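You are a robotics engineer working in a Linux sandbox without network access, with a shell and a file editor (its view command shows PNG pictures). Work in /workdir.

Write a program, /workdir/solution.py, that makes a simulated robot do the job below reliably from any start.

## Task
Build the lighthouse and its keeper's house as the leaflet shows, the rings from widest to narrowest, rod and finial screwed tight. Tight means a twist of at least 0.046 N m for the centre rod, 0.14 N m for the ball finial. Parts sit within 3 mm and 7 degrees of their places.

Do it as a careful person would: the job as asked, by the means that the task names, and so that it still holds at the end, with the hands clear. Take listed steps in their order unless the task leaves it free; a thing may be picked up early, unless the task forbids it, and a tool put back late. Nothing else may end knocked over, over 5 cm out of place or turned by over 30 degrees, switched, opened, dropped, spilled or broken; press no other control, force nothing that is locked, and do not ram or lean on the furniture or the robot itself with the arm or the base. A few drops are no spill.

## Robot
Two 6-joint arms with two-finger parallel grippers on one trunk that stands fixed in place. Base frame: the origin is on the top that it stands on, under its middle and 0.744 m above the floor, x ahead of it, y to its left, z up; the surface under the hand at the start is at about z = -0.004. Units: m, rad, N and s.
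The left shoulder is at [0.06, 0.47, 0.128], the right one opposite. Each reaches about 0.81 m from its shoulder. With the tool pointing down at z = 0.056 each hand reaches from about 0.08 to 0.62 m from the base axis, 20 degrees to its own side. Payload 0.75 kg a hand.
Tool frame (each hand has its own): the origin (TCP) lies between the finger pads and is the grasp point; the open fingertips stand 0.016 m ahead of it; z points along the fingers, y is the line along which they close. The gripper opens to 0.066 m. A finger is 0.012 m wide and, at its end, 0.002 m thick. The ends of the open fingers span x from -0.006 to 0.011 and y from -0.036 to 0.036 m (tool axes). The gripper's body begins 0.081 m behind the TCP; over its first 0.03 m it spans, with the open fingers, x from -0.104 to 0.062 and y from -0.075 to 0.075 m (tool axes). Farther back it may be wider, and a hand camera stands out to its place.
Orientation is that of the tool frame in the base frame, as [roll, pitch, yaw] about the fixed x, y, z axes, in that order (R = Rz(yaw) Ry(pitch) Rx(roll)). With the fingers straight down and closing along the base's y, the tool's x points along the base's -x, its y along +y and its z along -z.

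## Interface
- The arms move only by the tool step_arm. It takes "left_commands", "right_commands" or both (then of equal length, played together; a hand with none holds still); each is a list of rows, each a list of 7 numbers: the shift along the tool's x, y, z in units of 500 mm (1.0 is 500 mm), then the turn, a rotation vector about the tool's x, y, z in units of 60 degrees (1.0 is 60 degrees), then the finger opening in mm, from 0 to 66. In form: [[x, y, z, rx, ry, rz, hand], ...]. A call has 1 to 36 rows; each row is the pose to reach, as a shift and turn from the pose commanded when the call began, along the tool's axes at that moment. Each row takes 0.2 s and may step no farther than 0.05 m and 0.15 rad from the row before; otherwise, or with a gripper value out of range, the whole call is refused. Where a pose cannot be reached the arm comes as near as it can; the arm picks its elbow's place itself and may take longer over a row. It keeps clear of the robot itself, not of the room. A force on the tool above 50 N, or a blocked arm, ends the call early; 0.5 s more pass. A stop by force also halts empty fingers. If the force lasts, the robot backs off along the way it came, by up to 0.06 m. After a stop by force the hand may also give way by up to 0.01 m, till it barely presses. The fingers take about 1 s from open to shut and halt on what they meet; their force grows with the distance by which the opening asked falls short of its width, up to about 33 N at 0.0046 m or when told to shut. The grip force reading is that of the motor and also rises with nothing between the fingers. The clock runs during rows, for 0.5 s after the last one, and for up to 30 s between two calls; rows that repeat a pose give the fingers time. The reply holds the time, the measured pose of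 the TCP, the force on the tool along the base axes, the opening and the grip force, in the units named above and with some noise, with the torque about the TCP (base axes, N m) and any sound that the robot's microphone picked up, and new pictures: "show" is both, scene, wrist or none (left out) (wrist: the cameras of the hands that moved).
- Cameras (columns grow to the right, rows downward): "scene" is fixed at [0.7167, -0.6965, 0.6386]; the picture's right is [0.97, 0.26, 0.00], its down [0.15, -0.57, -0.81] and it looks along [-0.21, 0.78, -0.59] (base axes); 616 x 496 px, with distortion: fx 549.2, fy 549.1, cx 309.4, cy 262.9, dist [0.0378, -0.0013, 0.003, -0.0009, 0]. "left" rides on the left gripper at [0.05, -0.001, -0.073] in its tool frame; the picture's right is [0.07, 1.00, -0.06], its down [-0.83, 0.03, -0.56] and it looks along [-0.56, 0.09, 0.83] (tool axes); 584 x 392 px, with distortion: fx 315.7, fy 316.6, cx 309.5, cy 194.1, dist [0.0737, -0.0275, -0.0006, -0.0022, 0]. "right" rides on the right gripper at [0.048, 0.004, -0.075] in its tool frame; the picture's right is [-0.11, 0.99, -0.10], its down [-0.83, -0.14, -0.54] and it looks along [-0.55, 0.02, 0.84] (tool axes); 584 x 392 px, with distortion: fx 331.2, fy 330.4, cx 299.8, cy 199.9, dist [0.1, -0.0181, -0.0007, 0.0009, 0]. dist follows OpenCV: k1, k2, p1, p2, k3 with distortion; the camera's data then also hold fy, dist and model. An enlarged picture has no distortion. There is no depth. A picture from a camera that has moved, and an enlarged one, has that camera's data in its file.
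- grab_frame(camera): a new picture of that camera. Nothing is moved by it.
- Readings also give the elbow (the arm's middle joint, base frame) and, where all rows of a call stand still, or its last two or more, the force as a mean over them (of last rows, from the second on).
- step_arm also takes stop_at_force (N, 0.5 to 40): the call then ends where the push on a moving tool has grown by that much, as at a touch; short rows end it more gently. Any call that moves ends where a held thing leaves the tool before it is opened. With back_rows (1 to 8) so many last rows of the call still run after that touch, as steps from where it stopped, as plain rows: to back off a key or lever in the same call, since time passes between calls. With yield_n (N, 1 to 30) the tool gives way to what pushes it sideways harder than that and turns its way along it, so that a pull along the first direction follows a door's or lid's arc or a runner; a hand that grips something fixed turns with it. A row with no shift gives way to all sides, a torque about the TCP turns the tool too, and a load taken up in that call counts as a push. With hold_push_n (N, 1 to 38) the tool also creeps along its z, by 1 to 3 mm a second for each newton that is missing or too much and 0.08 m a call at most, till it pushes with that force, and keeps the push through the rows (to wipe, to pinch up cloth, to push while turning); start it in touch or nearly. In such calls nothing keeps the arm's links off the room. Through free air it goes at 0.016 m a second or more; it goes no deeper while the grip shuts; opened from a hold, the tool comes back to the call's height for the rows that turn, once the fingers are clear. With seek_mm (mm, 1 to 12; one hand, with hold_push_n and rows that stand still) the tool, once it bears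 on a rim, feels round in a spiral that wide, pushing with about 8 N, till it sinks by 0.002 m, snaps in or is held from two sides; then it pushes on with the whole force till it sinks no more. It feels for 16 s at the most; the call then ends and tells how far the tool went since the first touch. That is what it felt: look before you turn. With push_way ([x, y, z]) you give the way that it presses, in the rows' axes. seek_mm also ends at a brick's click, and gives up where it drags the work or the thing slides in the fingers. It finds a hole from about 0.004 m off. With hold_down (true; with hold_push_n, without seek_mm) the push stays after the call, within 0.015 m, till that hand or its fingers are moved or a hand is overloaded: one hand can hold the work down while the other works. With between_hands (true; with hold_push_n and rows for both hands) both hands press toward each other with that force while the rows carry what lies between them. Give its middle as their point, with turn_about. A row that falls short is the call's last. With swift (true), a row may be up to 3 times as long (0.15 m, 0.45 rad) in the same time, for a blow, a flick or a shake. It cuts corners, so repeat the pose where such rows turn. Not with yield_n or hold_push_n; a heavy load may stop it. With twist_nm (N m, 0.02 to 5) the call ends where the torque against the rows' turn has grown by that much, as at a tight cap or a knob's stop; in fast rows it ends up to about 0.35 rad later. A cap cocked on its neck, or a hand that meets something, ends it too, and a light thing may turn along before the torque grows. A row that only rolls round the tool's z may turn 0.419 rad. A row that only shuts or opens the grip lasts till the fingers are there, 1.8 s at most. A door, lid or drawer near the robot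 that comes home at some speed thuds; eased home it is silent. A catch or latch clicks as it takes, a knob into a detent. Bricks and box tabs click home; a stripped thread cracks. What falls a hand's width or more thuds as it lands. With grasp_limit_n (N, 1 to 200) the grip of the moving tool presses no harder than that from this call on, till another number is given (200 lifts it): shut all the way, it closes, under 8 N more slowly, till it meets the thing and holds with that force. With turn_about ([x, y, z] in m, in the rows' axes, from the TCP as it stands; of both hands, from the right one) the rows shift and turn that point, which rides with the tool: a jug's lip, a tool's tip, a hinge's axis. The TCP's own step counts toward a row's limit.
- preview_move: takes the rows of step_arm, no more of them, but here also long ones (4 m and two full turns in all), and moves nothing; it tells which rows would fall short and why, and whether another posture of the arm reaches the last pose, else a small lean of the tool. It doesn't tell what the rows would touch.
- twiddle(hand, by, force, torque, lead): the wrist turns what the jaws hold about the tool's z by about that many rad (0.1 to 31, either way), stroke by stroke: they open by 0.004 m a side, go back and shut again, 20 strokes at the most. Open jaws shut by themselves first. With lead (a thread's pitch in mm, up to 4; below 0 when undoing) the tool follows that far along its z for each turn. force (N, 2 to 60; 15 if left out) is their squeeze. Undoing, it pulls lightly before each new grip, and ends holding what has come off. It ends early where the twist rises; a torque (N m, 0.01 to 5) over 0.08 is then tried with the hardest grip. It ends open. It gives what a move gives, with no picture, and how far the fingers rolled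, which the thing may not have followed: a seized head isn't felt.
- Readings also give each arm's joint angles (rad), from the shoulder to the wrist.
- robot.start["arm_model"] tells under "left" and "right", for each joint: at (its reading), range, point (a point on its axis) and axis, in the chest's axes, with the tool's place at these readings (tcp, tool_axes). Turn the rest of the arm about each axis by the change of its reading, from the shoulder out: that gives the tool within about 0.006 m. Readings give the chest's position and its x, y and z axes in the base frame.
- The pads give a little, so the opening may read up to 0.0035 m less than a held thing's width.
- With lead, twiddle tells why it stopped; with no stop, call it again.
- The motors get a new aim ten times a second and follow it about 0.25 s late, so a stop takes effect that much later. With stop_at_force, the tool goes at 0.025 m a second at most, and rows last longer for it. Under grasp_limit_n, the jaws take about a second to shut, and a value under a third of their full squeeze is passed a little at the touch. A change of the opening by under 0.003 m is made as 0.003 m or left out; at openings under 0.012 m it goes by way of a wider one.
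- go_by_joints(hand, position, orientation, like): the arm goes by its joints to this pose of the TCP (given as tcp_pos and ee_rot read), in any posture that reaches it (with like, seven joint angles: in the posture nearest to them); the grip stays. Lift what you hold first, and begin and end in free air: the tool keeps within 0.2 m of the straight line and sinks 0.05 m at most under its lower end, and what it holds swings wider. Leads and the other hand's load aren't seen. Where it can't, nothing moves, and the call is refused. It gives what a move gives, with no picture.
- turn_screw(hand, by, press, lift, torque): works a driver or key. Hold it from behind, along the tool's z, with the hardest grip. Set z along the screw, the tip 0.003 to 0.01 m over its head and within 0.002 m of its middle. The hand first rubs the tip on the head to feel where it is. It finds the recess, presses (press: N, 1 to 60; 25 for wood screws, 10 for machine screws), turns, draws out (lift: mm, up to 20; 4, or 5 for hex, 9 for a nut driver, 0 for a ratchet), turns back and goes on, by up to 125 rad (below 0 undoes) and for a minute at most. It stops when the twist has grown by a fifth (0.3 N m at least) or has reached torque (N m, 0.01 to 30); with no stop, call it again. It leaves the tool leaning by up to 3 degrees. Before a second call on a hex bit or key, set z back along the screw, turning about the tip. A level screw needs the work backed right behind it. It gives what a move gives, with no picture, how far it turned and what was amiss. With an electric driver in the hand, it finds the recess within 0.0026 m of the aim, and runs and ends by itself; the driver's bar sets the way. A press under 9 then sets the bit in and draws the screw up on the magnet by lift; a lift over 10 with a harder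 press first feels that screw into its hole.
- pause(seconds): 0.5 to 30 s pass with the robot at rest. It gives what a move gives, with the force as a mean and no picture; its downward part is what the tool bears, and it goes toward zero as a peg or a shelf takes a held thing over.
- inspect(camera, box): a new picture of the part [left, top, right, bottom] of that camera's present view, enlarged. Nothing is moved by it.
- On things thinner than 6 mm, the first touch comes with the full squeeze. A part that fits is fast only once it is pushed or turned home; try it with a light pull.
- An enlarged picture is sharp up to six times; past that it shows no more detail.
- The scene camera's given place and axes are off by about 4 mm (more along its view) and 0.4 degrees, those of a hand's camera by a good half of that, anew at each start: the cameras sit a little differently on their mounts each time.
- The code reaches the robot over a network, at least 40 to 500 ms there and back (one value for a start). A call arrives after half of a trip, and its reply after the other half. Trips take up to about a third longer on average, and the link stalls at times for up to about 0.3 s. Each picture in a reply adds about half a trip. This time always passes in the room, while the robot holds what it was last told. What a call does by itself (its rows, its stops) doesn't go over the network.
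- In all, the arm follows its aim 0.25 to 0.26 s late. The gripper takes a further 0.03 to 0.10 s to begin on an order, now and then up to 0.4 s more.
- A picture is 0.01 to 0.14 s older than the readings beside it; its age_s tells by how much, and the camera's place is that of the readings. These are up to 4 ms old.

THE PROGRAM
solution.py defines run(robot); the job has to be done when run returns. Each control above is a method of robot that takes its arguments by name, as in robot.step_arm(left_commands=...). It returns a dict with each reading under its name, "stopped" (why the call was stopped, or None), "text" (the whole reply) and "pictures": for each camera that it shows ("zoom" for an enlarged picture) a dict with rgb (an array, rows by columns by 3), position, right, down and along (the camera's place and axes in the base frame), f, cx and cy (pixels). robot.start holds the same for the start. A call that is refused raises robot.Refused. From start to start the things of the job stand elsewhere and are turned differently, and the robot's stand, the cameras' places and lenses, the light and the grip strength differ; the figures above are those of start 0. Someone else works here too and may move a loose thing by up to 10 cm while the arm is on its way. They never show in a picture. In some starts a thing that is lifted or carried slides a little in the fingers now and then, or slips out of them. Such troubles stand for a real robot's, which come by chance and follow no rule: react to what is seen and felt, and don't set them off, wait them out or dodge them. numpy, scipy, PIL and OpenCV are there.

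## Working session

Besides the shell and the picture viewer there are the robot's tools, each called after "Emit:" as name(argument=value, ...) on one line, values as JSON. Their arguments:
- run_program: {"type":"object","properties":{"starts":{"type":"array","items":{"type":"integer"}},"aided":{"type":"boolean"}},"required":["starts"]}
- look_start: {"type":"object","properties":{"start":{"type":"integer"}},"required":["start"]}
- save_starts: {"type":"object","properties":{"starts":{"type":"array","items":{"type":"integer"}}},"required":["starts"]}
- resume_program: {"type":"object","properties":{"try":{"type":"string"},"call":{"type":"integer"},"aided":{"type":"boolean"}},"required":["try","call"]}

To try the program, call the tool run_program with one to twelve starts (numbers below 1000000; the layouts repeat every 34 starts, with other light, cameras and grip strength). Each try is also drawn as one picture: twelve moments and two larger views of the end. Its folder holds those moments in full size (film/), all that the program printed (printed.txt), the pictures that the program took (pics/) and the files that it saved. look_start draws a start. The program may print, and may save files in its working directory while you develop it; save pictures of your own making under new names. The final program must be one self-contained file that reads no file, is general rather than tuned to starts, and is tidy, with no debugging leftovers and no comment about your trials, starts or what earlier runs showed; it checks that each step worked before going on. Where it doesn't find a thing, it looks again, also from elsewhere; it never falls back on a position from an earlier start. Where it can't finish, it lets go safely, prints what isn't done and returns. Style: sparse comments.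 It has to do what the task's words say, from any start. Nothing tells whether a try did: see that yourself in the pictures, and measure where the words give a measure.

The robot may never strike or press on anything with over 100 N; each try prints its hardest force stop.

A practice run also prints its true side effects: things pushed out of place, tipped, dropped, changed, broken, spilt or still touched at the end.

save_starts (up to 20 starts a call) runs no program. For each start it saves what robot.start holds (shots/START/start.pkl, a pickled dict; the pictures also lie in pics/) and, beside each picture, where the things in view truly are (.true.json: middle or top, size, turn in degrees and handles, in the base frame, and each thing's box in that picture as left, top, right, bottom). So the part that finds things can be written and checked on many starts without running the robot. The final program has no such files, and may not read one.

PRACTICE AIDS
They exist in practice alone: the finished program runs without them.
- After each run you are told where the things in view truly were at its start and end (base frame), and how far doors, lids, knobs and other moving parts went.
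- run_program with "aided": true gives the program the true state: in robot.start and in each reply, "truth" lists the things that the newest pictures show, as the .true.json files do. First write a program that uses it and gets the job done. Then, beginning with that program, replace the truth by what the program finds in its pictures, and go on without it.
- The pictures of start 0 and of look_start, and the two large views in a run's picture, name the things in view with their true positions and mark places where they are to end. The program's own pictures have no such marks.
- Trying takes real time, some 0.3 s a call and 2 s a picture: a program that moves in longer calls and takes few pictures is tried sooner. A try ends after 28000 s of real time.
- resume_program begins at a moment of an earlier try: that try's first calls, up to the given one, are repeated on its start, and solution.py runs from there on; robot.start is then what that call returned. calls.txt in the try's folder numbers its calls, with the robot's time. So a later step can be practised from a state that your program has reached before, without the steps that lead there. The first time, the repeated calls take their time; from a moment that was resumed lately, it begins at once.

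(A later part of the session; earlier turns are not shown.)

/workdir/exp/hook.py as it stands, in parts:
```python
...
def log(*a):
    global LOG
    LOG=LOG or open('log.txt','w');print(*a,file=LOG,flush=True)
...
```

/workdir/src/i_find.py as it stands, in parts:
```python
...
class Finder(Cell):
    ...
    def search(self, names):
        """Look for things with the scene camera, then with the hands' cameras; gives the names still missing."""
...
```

Emit:
run_program(starts=[59,60,61,62,63,64,65,66,67,124], aided=true)

```text
start 59: the program ran to its end; ended at 128 s after 49 calls; force stops 0; side effects: none; picture: runs/029_start59/film.png
truly, at the start (base frame, m): rock base middle [0.419, 0.063, 0.019], turned 99.0 degrees; tower ring middle [0.408, -0.38, 0.014], turned 78.0 degrees; tower ring middle [0.285, 0.343, 0.01], turned -136.0 degrees; tower ring middle [0.351, -0.217, 0.014], turned -65.0 degrees; tower ring middle [0.511, 0.4, 0.016], turned 96.0 degrees; tower ring middle [0.52, -0.099, 0.016], turned 50.0 degrees; tower ring middle [0.65, -0.094, 0.015], turned 99.0 degrees; tower ring middle [0.37, 0.223, 0.016], turned 110.0 degrees; gallery middle [0.383, -0.106, 0.013], turned 107.0 degrees; beacon lens middle [0.599, 0.129, 0.015], turned 42.0 degrees; lamp glazing middle [0.55, 0.329, 0.019], turned -139.0 degrees; tower roof middle [0.547, -0.342, 0.013], turned 106.0 degrees; keeper house middle [0.419, 0.286, 0.024], turned 4.0 degrees; house roof middle [0.397, -0.29, 0.019], turned 47.0 degrees; chimney middle [0.374, 0.426, 0.015], turned 1.0 degrees; toy spruce middle [0.569, -0.272, 0.034], turned -97.0 degrees
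truly, at the end (base frame, m): rock base middle [0.419, 0.063, 0.019], turned 99.0 degrees; tower ring middle [0.408, -0.38, 0.014], turned 78.0 degrees; tower ring middle [0.285, 0.343, 0.01], turned -136.0 degrees; tower ring middle [0.351, -0.217, 0.014], turned -65.0 degrees; tower ring middle [0.511, 0.4, 0.016], turned 96.0 degrees; tower ring middle [0.52, -0.099, 0.016], turned 50.0 degrees; tower ring middle [0.65, -0.094, 0.015], turned 99.0 degrees; tower ring middle [0.37, 0.223, 0.016], turned 110.0 degrees; gallery middle [0.383, -0.106, 0.013], turned 107.0 degrees; beacon lens middle [0.599, 0.129, 0.015], turned 42.0 degrees; lamp glazing middle [0.55, 0.329, 0.019], turned -139.0 degrees; tower roof middle [0.547, -0.342, 0.013], turned 106.0 degrees; keeper house middle [0.419, 0.286, 0.024], turned 4.0 degrees; house roof middle [0.397, -0.29, 0.019], turned 47.0 degrees; chimney middle [0.374, 0.426, 0.015], turned 1.0 degrees; toy spruce middle [0.569, -0.272, 0.034], turned -97.0 degrees

start 60: the program ran to its end; ended at 151 s after 55 calls; force stops 0; side effects: none; picture: runs/029_start60/film.png
truly, at the start (base frame, m): rock base middle [0.458, -0.048, 0.015], turned 85.0 degrees; tower ring middle [0.425, -0.292, 0.012], turned 101.0 degrees; tower ring middle [0.588, 0.201, 0.012], turned 170.0 degrees; tower ring middle [0.654, -0.147, 0.012], turned -74.0 degrees; tower ring middle [0.396, 0.101, 0.012], turned -53.0 degrees; tower ring middle [0.463, -0.48, 0.012], turned 69.0 degrees; tower ring middle [0.638, -0.343, 0.012], turned 34.0 degrees; tower ring middle [0.54, 0.269, 0.012], turned -131.0 degrees; gallery middle [0.339, -0.324, 0.003], turned -166.0 degrees; beacon lens middle [0.524, 0.124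, 0.01], turned -104.0 degrees; lamp glazing middle [0.388, 0.178, 0.015], turned -113.0 degrees; tower roof middle [0.598, -0.268, 0.009], turned -23.0 degrees; keeper house middle [0.375, 0.299, 0.02], turned 34.0 degrees; house roof middle [0.422, -0.398, 0.014], turned 81.0 degrees; chimney middle [0.533, 0.356, 0.004], turned 117.0 degrees; toy spruce middle [0.519, -0.313, 0.029], turned 49.0 degrees
truly, at the end (base frame, m): rock base middle [0.458, -0.048, 0.015], turned 85.0 degrees; tower ring middle [0.425, -0.292, 0.012], turned 101.0 degrees; tower ring middle [0.588, 0.201, 0.012], turned 170.0 degrees; tower ring middle [0.654, -0.147, 0.012], turned -74.0 degrees; tower ring middle [0.396, 0.101, 0.012], turned -53.0 degrees; tower ring middle [0.463, -0.48, 0.012], turned 69.0 degrees; tower ring middle [0.638, -0.343, 0.012], turned 34.0 degrees; tower ring middle [0.54, 0.269, 0.012], turned -131.0 degrees; gallery middle [0.339, -0.324, 0.003], turned -166.0 degrees; beacon lens middle [0.524, 0.124, 0.01], turned -104.0 degrees; lamp glazing middle [0.388, 0.178, 0.015], turned -113.0 degrees; tower roof middle [0.598, -0.268, 0.009], turned -23.0 degrees; keeper house middle [0.375, 0.299, 0.02], turned 34.0 degrees; house roof middle [0.422, -0.398, 0.014], turned 81.0 degrees; chimney middle [0.533, 0.356, 0.004], turned 117.0 degrees; toy spruce middle [0.519, -0.313, 0.029], turned 49.0 degrees
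Setback: lost sight of the chimney

start 61: the program ran to its end; ended at 125 s after 48 calls; force stops 0; side effects: none; picture: runs/029_start61/film.png
truly, at the start (base frame, m): rock base middle [0.461, -0.017, 0.02], turned 76.0 degrees; tower ring middle [0.388, -0.402, 0.017], turned 153.0 degrees; tower ring middle [0.486, -0.206, 0.017], turned 20.0 degrees; tower ring middle [0.571, 0.327, 0.017], turned -54.0 degrees; tower ring middle [0.416, -0.288, 0.017], turned 111.0 degrees; tower ring middle [0.612, -0.383, 0.017], turned 126.0 degrees; tower ring middle [0.621, -0.205, 0.017], turned 39.0 degrees; tower ring middle [0.676, -0.053, 0.017], turned -60.0 degrees; gallery middle [0.334, -0.278, 0.009], turned -23.0 degrees; beacon lens middle [0.711, 0.093, 0.01], turned 12.0 degrees; lamp glazing middle [0.456, 0.279, 0.02], turned -11.0 degrees; tower roof middle [0.468, -0.34, 0.015], turned 80.0 degrees; keeper house middle [0.374, 0.266, 0.019], turned -58.0 degrees; house roof middle [0.471, 0.152, 0.02], turned 92.0 degrees; chimney middle [0.575, 0.056, 0.016], turned -68.0 degrees; toy spruce middle [0.493, -0.427, 0.035], turned 26.0 degrees
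truly, at the end (base frame, m): rock base middle [0.461, -0.017, 0.02], turned 76.0 degrees; tower ring middle [0.388, -0.402, 0.017], turned 153.0 degrees; tower ring middle [0.486, -0.206, 0.017], turned 20.0 degrees; tower ring middle [0.571, 0.327, 0.017], turned -54.0 degrees; tower ring middle [0.416, -0.288, 0.017], turned 111.0 degrees; tower ring middle [0.612, -0.383, 0.017], turned 126.0 degrees; tower ring middle [0.621, -0.205, 0.017], turned 39.0 degrees; tower ring middle [0.676, -0.053, 0.017], turned -60.0 degrees; gallery middle [0.334, -0.278, 0.009], turned -23.0 degrees; beacon lens middle [0.711, 0.093, 0.01], turned 12.0 degrees; lamp glazing middle [0.456, 0.279, 0.02], turned -11.0 degrees; tower roof middle [0.468, -0.34, 0.015], turned 80.0 degrees; keeper house middle [0.374, 0.266, 0.019], turned -58.0 degrees; house roof middle [0.471, 0.152, 0.02], turned 92.0 degrees; chimney middle [0.575, 0.056, 0.016], turned -68.0 degrees; toy spruce middle [0.493, -0.427, 0.035], turned 26.0 degrees

start 62: the program ran to its end; ended at 137 s after 50 calls; force stops 0; side effects: none; picture: runs/029_start62/film.png
truly, at the start (base frame, m): rock base middle [0.437, -0.092, 0.017], turned 96.0 degrees; tower ring middle [0.631, -0.124, 0.013], turned -141.0 degrees; tower ring middle [0.342, -0.271, 0.014], turned 24.0 degrees; tower ring middle [0.307, -0.354, 0.014], turned -119.0 degrees; tower ring middle [0.602, 0.225, 0.014], turned -123.0 degrees; tower ring middle [0.509, -0.367, 0.014], turned -100.0 degrees; tower ring middle [0.349, -0.443, 0.014], turned -157.0 degrees; tower ring middle [0.422, 0.119, 0.014], turned 104.0 degrees; gallery middle [0.462, 0.23, 0.011], turned -60.0 degrees; beacon lens middle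 [0.648, -0.032, 0.01], turned 9.0 degrees; lamp glazing middle [0.656, 0.128, 0.017], turned -60.0 degrees; tower roof middle [0.607, -0.199, 0.011], turned 109.0 degrees; keeper house middle [0.382, 0.292, 0.016], turned -145.0 degrees; house roof middle [0.234, -0.442, 0.011], turned 150.0 degrees; chimney middle [0.633, 0.047, 0.013], turned -48.0 degrees; toy spruce middle [0.452, -0.441, 0.031], turned -75.0 degrees
truly, at the end (base frame, m): rock base middle [0.437, -0.092, 0.017], turned 96.0 degrees; tower ring middle [0.631, -0.124, 0.013], turned -141.0 degrees; tower ring middle [0.342, -0.271, 0.014], turned 24.0 degrees; tower ring middle [0.307, -0.354, 0.014], turned -119.0 degrees; tower ring middle [0.602, 0.225, 0.014], turned -123.0 degrees; tower ring middle [0.509, -0.367, 0.014], turned -100.0 degrees; tower ring middle [0.349, -0.443, 0.014], turned -157.0 degrees; tower ring middle [0.422, 0.119, 0.014], turned 104.0 degrees; gallery middle [0.462, 0.23, 0.011], turned -60.0 degrees; beacon lens middle [0.648, -0.032, 0.01], turned 9.0 degrees; lamp glazing middle [0.656, 0.128, 0.017], turned -60.0 degrees; tower roof middle [0.607, -0.199, 0.011], turned 109.0 degrees; keeper house middle [0.382, 0.292, 0.016], turned -145.0 degrees; house roof middle [0.234, -0.442, 0.011], turned 150.0 degrees; chimney middle [0.633, 0.047, 0.013], turned -48.0 degrees; toy spruce middle [0.452, -0.441, 0.031], turned -75.0 degrees

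start 63: the program ran to its end; ended at 144 s after 50 calls; force stops 0; side effects: none; picture: runs/029_start63/film.png
truly, at the start (base frame, m): rock base middle [0.4, -0.049, 0.013], turned 88.0 degrees; tower ring middle [0.418, -0.219, 0.01], turned -18.0 degrees; tower ring middle [0.382, 0.306, 0.004], turned -70.0 degrees; tower ring middle [0.319, -0.306, 0.01], turned 109.0 degrees; tower ring middle [0.461, 0.391, 0.007], turned 53.0 degrees; tower ring middle [0.407, -0.422, 0.01], turned 147.0 degrees; tower ring middle [0.536, -0.244, 0.01], turned 84.0 degrees; tower ring middle [0.571, 0.363, 0.004], turned -39.0 degrees; gallery middle [0.34, -0.227, 0.007], turned 163.0 degrees; beacon lens middle [0.673, 0.277, 0.009], turned 19.0 degrees; lamp glazing middle [0.437, 0.234, 0.013], turned -121.0 degrees; tower roof middle [0.557, -0.315, 0.007], turned 25.0 degrees; keeper house middle [0.455, 0.124, 0.018], turned -62.0 degrees; house roof middle [0.233, -0.357, 0.01], turned -42.0 degrees; chimney middle [0.631, -0.017, 0.009], turned 163.0 degrees; toy spruce middle [0.48, -0.378, 0.027], turned 16.0 degrees
truly, at the end (base frame, m): rock base middle [0.4, -0.049, 0.013], turned 88.0 degrees; tower ring middle [0.418, -0.219, 0.01], turned -18.0 degrees; tower ring middle [0.382, 0.306, 0.004], turned -70.0 degrees; tower ring middle [0.319, -0.306, 0.01], turned 109.0 degrees; tower ring middle [0.461, 0.391, 0.007], turned 53.0 degrees; tower ring middle [0.407, -0.422, 0.01], turned 147.0 degrees; tower ring middle [0.536, -0.244, 0.01], turned 84.0 degrees; tower ring middle [0.571, 0.363, 0.004], turned -39.0 degrees; gallery middle [0.34, -0.227, 0.007], turned 163.0 degrees; beacon lens middle [0.673, 0.277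, 0.009], turned 19.0 degrees; lamp glazing middle [0.437, 0.234, 0.013], turned -121.0 degrees; tower roof middle [0.557, -0.315, 0.007], turned 25.0 degrees; keeper house middle [0.455, 0.124, 0.018], turned -62.0 degrees; house roof middle [0.233, -0.357, 0.01], turned -42.0 degrees; chimney middle [0.631, -0.017, 0.009], turned 163.0 degrees; toy spruce middle [0.48, -0.378, 0.027], turned 16.0 degrees

start 64: the program ran to its end; ended at 133 s after 50 calls; force stops 0; side effects: none; picture: runs/029_start64/film.png
truly, at the start (base frame, m): rock base middle [0.454, -0.126, 0.018], turned 73.0 degrees; tower ring middle [0.64, -0.235, 0.015], turned -26.0 degrees; tower ring middle [0.388, -0.294, 0.015], turned -64.0 degrees; tower ring middle [0.365, -0.366, 0.015], turned 98.0 degrees; tower ring middle [0.539, -0.514, 0.015], turned -37.0 degrees; tower ring middle [0.593, 0.06, 0.015], turned -60.0 degrees; tower ring middle [0.612, -0.326, 0.015], turned -52.0 degrees; tower ring middle [0.609, 0.183, 0.015], turned 92.0 degrees; gallery middle [0.406, 0.093, 0.012], turned 1.0 degrees; beacon lens middle [0.588, 0.251, 0.013], turned 31.0 degrees; lamp glazing middle [0.383, 0.177, 0.018], turned -84.0 degrees; tower roof middle [0.613, -0.382, 0.012], turned 161.0 degrees; keeper house middle [0.45, 0.229, 0.023], turned 10.0 degrees; house roof middle [0.344, -0.463, 0.017], turned 128.0 degrees; chimney middle [0.418, 0.295, 0.013], turned 143.0 degrees; toy spruce middle [0.432, -0.536, 0.032], turned 174.0 degrees
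truly, at the end (base frame, m): rock base middle [0.454, -0.126, 0.018], turned 73.0 degrees; tower ring middle [0.64, -0.235, 0.015], turned -26.0 degrees; tower ring middle [0.388, -0.294, 0.015], turned -64.0 degrees; tower ring middle [0.365, -0.366, 0.015], turned 98.0 degrees; tower ring middle [0.539, -0.514, 0.015], turned -37.0 degrees; tower ring middle [0.593, 0.06, 0.015], turned -60.0 degrees; tower ring middle [0.612, -0.326, 0.015], turned -52.0 degrees; tower ring middle [0.609, 0.183, 0.015], turned 92.0 degrees; gallery middle [0.406, 0.093, 0.012], turned 1.0 degrees; beacon lens middle [0.588, 0.251, 0.013], turned 31.0 degrees; lamp glazing middle [0.383, 0.177, 0.018], turned -84.0 degrees; tower roof middle [0.613, -0.382, 0.012], turned 161.0 degrees; keeper house middle [0.45, 0.229, 0.023], turned 10.0 degrees; house roof middle [0.344, -0.463, 0.017], turned 128.0 degrees; chimney middle [0.418, 0.295, 0.013], turned 143.0 degrees; toy spruce middle [0.432, -0.536, 0.032], turned 174.0 degrees

start 65: the program ran to its end; ended at 135 s after 50 calls; force stops 0; side effects: none; picture: runs/029_start65/film.png
truly, at the start (base frame, m): rock base middle [0.44, 0.027, 0.014], turned 79.0 degrees; tower ring middle [0.35, -0.37, 0.011], turned -59.0 degrees; tower ring middle [0.417, 0.201, 0.011], turned -6.0 degrees; tower ring middle [0.391, -0.232, 0.011], turned -51.0 degrees; tower ring middle [0.397, -0.168, 0.011], turned -131.0 degrees; tower ring middle [0.497, -0.145, 0.011], turned -75.0 degrees; tower ring middle [0.532, -0.322, 0.011], turned -166.0 degrees; tower ring middle [0.667, 0.108, 0.011], turned -48.0 degrees; gallery middle [0.27, -0.345, 0.003], turned -7.0 degrees; beacon lens middle [0.62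, 0.165, 0.01], turned 3.0 degrees; lamp glazing middle [0.466, 0.335, 0.014], turned 41.0 degrees; tower roof middle [0.511, -0.38, 0.009], turned -176.0 degrees; keeper house middle [0.418, 0.362, 0.019], turned 164.0 degrees; house roof middle [0.603, 0.352, 0.014], turned 123.0 degrees; chimney middle [0.68, 0.256, 0.01], turned 51.0 degrees; toy spruce middle [0.443, -0.427, 0.023], turned 150.0 degrees
truly, at the end (base frame, m): rock base middle [0.44, 0.027, 0.014], turned 79.0 degrees; tower ring middle [0.35, -0.37, 0.011], turned -59.0 degrees; tower ring middle [0.417, 0.201, 0.011], turned -6.0 degrees; tower ring middle [0.397, -0.168, 0.011], turned -131.0 degrees; tower ring middle [0.497, -0.145, 0.011], turned -75.0 degrees; tower ring middle [0.532, -0.322, 0.011], turned -166.0 degrees; tower ring middle [0.667, 0.108, 0.011], turned -48.0 degrees; gallery middle [0.27, -0.345, 0.003], turned -7.0 degrees; beacon lens middle [0.62, 0.165, 0.01], turned 3.0 degrees; lamp glazing middle [0.466, 0.335, 0.014], turned 41.0 degrees; tower roof middle [0.511, -0.38, 0.009], turned -176.0 degrees; keeper house middle [0.418, 0.362, 0.019], turned 164.0 degrees; house roof middle [0.603, 0.352, 0.014], turned 123.0 degrees; chimney middle [0.68, 0.256, 0.01], turned 51.0 degrees; toy spruce middle [0.443, -0.427, 0.023], turned 150.0 degrees; centre rod middle [0.586, -0.012, 0.013], turned -9.0 degrees

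start 66: the program ran to its end; ended at 136 s after 49 calls; force stops 0; side effects: none; picture: runs/029_start66/film.png
truly, at the start (base frame, m): rock base middle [0.445, -0.057, 0.02], turned 87.0 degrees; tower ring middle [0.663, 0.043, 0.017], turned -27.0 degrees; tower ring middle [0.418, 0.275, 0.017], turned -101.0 degrees; tower ring middle [0.291, -0.284, 0.015], turned 130.0 degrees; tower ring middle [0.698, 0.193, 0.017], turned -89.0 degrees; tower ring middle [0.506, -0.265, 0.017], turned 1.0 degrees; tower ring middle [0.632, -0.075, 0.017], turned 40.0 degrees; tower ring middle [0.605, 0.335, 0.017], turned -175.0 degrees; gallery middle [0.34, -0.366, 0.014], turned 166.0 degrees; beacon lens middle [0.545, 0.065, 0.016], turned 90.0 degrees; lamp glazing middle [0.423, 0.155, 0.02], turned -131.0 degrees; tower roof middle [0.593, -0.225, 0.014], turned 53.0 degrees; keeper house middle [0.478, 0.308, 0.025], turned -150.0 degrees; house roof middle [0.381, -0.249, 0.02], turned 78.0 degrees; chimney middle [0.54, 0.365, 0.016], turned 65.0 degrees; toy spruce middle [0.467, -0.352, 0.035], turned -29.0 degrees
truly, at the end (base frame, m): rock base middle [0.445, -0.057, 0.02], turned 87.0 degrees; tower ring middle [0.663, 0.043, 0.017], turned -27.0 degrees; tower ring middle [0.418, 0.275, 0.017], turned -101.0 degrees; tower ring middle [0.698, 0.193, 0.017], turned -89.0 degrees; tower ring middle [0.506, -0.265, 0.017], turned 1.0 degrees; tower ring middle [0.632, -0.075, 0.017], turned 40.0 degrees; tower ring middle [0.605, 0.335, 0.017], turned -175.0 degrees; gallery middle [0.34, -0.366, 0.014], turned 166.0 degrees; beacon lens middle [0.545, 0.065, 0.016], turned 90.0 degrees; lamp glazing middle [0.423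, 0.155, 0.02], turned -131.0 degrees; tower roof middle [0.593, -0.225, 0.014], turned 53.0 degrees; keeper house middle [0.514, 0.258, 0.025], turned -150.0 degrees; house roof middle [0.381, -0.249, 0.02], turned 78.0 degrees; chimney middle [0.54, 0.365, 0.016], turned 65.0 degrees; toy spruce middle [0.467, -0.352, 0.035], turned -29.0 degrees; centre rod middle [0.588, -0.05, 0.019], turned -11.0 degrees

start 67: the program ran to its end; ended at 138 s after 50 calls; force stops 0; side effects: none; picture: runs/029_start67/film.png
truly, at the start (base frame, m): rock base middle [0.475, 0.044, 0.014], turned 94.0 degrees; tower ring middle [0.564, -0.125, 0.011], turned 152.0 degrees; tower ring middle [0.515, 0.244, 0.011], turned -8.0 degrees; tower ring middle [0.416, -0.328, 0.005], turned 114.0 degrees; tower ring middle [0.426, 0.201, 0.011], turned 41.0 degrees; tower ring middle [0.556, -0.24, 0.011], turned 43.0 degrees; tower ring middle [0.582, -0.035, 0.011], turned -12.0 degrees; tower ring middle [0.521, 0.313, 0.011], turned -8.0 degrees; gallery middle [0.499, -0.195, 0.008], turned -132.0 degrees; beacon lens middle [0.453, 0.245, 0.01], turned -105.0 degrees; lamp glazing middle [0.357, 0.282, 0.014], turned 169.0 degrees; tower roof middle [0.641, -0.099, 0.008], turned 163.0 degrees; keeper house middle [0.343, 0.387, 0.019], turned -122.0 degrees; house roof middle [0.482, -0.29, 0.014], turned -113.0 degrees; chimney middle [0.601, 0.263, 0.01], turned 135.0 degrees; toy spruce middle [0.629, -0.364, 0.029], turned 141.0 degrees
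truly, at the end (base frame, m): rock base middle [0.475, 0.044, 0.014], turned 94.0 degrees; tower ring middle [0.564, -0.125, 0.011], turned 152.0 degrees; tower ring middle [0.515, 0.244, 0.011], turned -8.0 degrees; tower ring middle [0.416, -0.328, 0.005], turned 114.0 degrees; tower ring middle [0.426, 0.201, 0.011], turned 41.0 degrees; tower ring middle [0.556, -0.24, 0.011], turned 43.0 degrees; tower ring middle [0.582, -0.035, 0.011], turned -12.0 degrees; tower ring middle [0.521, 0.313, 0.011], turned -8.0 degrees; gallery middle [0.499, -0.195, 0.008], turned -132.0 degrees; beacon lens middle [0.453, 0.245, 0.01], turned -105.0 degrees; lamp glazing middle [0.357, 0.282, 0.014], turned 169.0 degrees; tower roof middle [0.641, -0.099, 0.008], turned 163.0 degrees; keeper house middle [0.343, 0.387, 0.019], turned -122.0 degrees; house roof middle [0.482, -0.29, 0.014], turned -113.0 degrees; chimney middle [0.601, 0.263, 0.01], turned 135.0 degrees; toy spruce middle [0.629, -0.364, 0.029], turned 141.0 degrees

start 124: the program ran to its end; ended at 136 s after 50 calls; force stops 0; side effects: none; picture: runs/029_start124/film.png
truly, at the start (base frame, m): rock base middle [0.461, -0.049, 0.018], turned 71.0 degrees; tower ring middle [0.645, -0.148, 0.015], turned 84.0 degrees; tower ring middle [0.433, -0.226, 0.015], turned -59.0 degrees; tower ring middle [0.416, -0.306, 0.015], turned 70.0 degrees; tower ring middle [0.64, -0.04, 0.015], turned -152.0 degrees; tower ring middle [0.438, -0.452, 0.015], turned 35.0 degrees; tower ring middle [0.344, -0.411, 0.015], turned -51.0 degrees; tower ring middle [0.445, 0.274, 0.015], turned -39.0 degrees; gallery middle [0.454, 0.125, 0.012], turned 21.0 degrees; beacon lens middle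 [0.466, 0.334, 0.014], turned -180.0 degrees; lamp glazing middle [0.549, 0.218, 0.018], turned -140.0 degrees; tower roof middle [0.658, 0.243, 0.012], turned 28.0 degrees; keeper house middle [0.391, 0.237, 0.023], turned -104.0 degrees; house roof middle [0.32, -0.308, 0.016], turned -55.0 degrees; chimney middle [0.392, 0.392, 0.005], turned -178.0 degrees; toy spruce middle [0.528, -0.394, 0.033], turned 49.0 degrees
truly, at the end (base frame, m): rock base middle [0.461, -0.049, 0.018], turned 71.0 degrees; tower ring middle [0.645, -0.148, 0.015], turned 84.0 degrees; tower ring middle [0.433, -0.226, 0.015], turned -59.0 degrees; tower ring middle [0.416, -0.306, 0.015], turned 70.0 degrees; tower ring middle [0.64, -0.04, 0.015], turned -152.0 degrees; tower ring middle [0.438, -0.452, 0.015], turned 35.0 degrees; tower ring middle [0.344, -0.411, 0.015], turned -51.0 degrees; tower ring middle [0.445, 0.274, 0.015], turned -39.0 degrees; gallery middle [0.454, 0.125, 0.012], turned 21.0 degrees; beacon lens middle [0.466, 0.334, 0.014], turned -180.0 degrees; lamp glazing middle [0.549, 0.218, 0.018], turned -140.0 degrees; tower roof middle [0.658, 0.243, 0.012], turned 28.0 degrees; keeper house middle [0.391, 0.237, 0.023], turned -104.0 degrees; house roof middle [0.32, -0.308, 0.016], turned -55.0 degrees; chimney middle [0.392, 0.392, 0.005], turned -178.0 degrees; toy spruce middle [0.528, -0.394, 0.033], turned 49.0 degrees
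```

```bash
cd /workdir; cat > at.py <<'E'
import sys,re,glob
for d in sorted(glob.glob(f'runs/{sys.argv[1]}_start*')):
    out=[]
    for l in open(d+'/log.txt'):
        if l.startswith('AT'):
            m=re.search(r'err\[(.*?)\] tilt ([\d.]+)/([\d.]+)',l)
            if m:
                e=[float(x) for x in m[1].split()]
                if max(map(abs,e))>9 or abs(float(m[2])-float(m[3]))>7: out.append(l.strip())
        elif re.search('SETBACK|examined|missing|Trace|Error',l): out.append(l.strip()[:140])
    print(d); print('   '+'\n   '.join(out))
E
python3 at.py 029
```

```text
runs/029_start124
   #13 t6 r53 survey scene 18 missing []
   #39 t103 r130 examined chimney tilt 89 -> 88
   #50 t134 r155 examined finial tilt 0 -> 0
   AT rock err[-14.4   3.2   1.1] tilt 0.1/0 0
   AT ring 3 err[-17.5   2.9   0.8] tilt 0.4/0 0
   AT ring 1 err[-15.6   0.8   0.8] tilt 0.3/0 0
   AT ring 7 err[-11.4   3.2   0.9] tilt 0.1/0 0
   AT lens err[-10.9   3.1  -0.1] tilt 0.3/0 0
   AT spruce err[-18.2   1.8  -0. ] tilt 0.9/0 1
   AT ring 6 err[-18.6   2.7   0.8] tilt 0.2/0 0
   AT ring 4 err[-14.6   1.2   0.8] tilt 0.5/0 0
   AT ring 2 err[-16.    2.4   0.9] tilt 0.6/0 1
   AT ring 5 err[-19.1   2.6   0.7] tilt 0.2/0 0
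   AT house err[-11.4   3.6   1. ] tilt 0.4/0 0
   AT gallery err[-12.4   2.8   1.2] tilt 0.6/0 1
   AT glazing err[-11.2   3.3   1. ] tilt 0.8/0 1
   AT cap err[-11.5   1.6   0.7] tilt 0.1/0 0
   AT chimney err[-11.4   2.7  -0.7] tilt 88.0/87 88
   AT roof err[-17.3   3.8   0.5] tilt 6.7/7 7
runs/029_start59
   #13 t6 r38 survey scene 18 missing []
   #39 t96 r118 examined chimney tilt 1 -> 0
   #49 t123 r144 examined finial tilt 4 -> 3
runs/029_start60
   #13 t6 r36 survey scene 18 missing ['rock']
   #18 t31 r54 survey left 1 missing []
   #44 t112 r116 SETBACK lost sight of the chimney < examine
   #55 t149 r146 examined finial tilt 0 -> 2
   AT ring 7 err[ 1.4 13.6  1.8] tilt 0.7/0 1
   AT ring 3 err[ 2.2 13.3  1.2] tilt 0.7/0 1
   AT house err[ 2.1 14.   1.6] tilt 0.9/0 1
   AT ring 1 err[ 0.9 13.2  1.3] tilt 0.2/0 0
   AT ring 5 err[ 1.5 12.9  1.4] tilt 0.6/0 1
   AT ring 2 err[ 2.1 14.   1.6] tilt 0.2/0 0
   AT spruce err[ 1.9 13.5  1.9] tilt 0.6/0 1
   AT ring 4 err[ 1.7 14.   1.8] tilt 0.4/0 0
   AT ring 6 err[ 2.9 11.5  1.4] tilt 0.5/0 0
   AT lens err[ 1.1 13.2  1.6] tilt 0.4/0 0
   AT glazing err[ 0.1 13.9  0.4] tilt 1.5/0 1
   AT gallery err[-0.1 11.6  0.1] tilt 0.8/0 1
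   AT roof err[ 1.3 13.4  1.8] tilt 0.1/0 0
   AT cap err[ 2.  13.1  1.8] tilt 0.5/0 0
   AT chimney err[ 194.2 -519.2    0.2] tilt 89.9/0 90
   AT rock err[ 1.3 14.1  1.9] tilt 0.0/0 0
runs/029_start61
   #13 t7 r48 survey scene 18 missing []
   #37 t91 r117 examined chimney tilt 0 -> 0
   #48 t122 r142 examined finial tilt 0 -> 1
runs/029_start62
   #13 t7 r41 survey scene 18 missing []
   #39 t99 r124 examined chimney tilt 0 -> 0
   #50 t134 r154 examined finial tilt 0 -> 1
runs/029_start63
   #13 t7 r53 survey scene 18 missing []
   #37 t98 r125 examined chimney tilt 0 -> 0
   #50 t140 r158 examined finial tilt 1 -> 2
runs/029_start64
   #13 t7 r36 survey scene 18 missing []
   #39 t100 r121 examined chimney tilt 0 -> 0
   #50 t130 r147 examined finial tilt 1 -> 2
   AT roof err[ 6.7 12.5  1. ] tilt 0.5/0 0
runs/029_start65
   #13 t6 r38 survey scene 18 missing []
   #38 t89 r112 examined chimney tilt 1 -> 1
   #50 t131 r150 examined finial tilt 11 -> 14
runs/029_start66
   #13 t7 r51 survey scene 18 missing []
   #37 t93 r121 examined chimney tilt 1 -> 0
   #49 t132 r152 examined finial tilt 1 -> 2
   AT house err[-29.5  50.9  -1. ] tilt 0.4/0 0
   AT ring 3 err[ 9.1  0.5 -0.9] tilt 8.7/9 9
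runs/029_start67
   #13 t7 r34 survey scene 18 missing []
   #39 t94 r102 examined chimney tilt 1 -> 0
   #50 t135 r133 examined finial tilt 0 -> 0
   AT ring 5 err[9.2 4.1 4.7] tilt 0.5/0 1
   AT spruce err[9.1 5.6 4.5] tilt 0.6/0 1
   AT ring 3 err[9.3 3.  4. ] tilt 0.0/0 0
```

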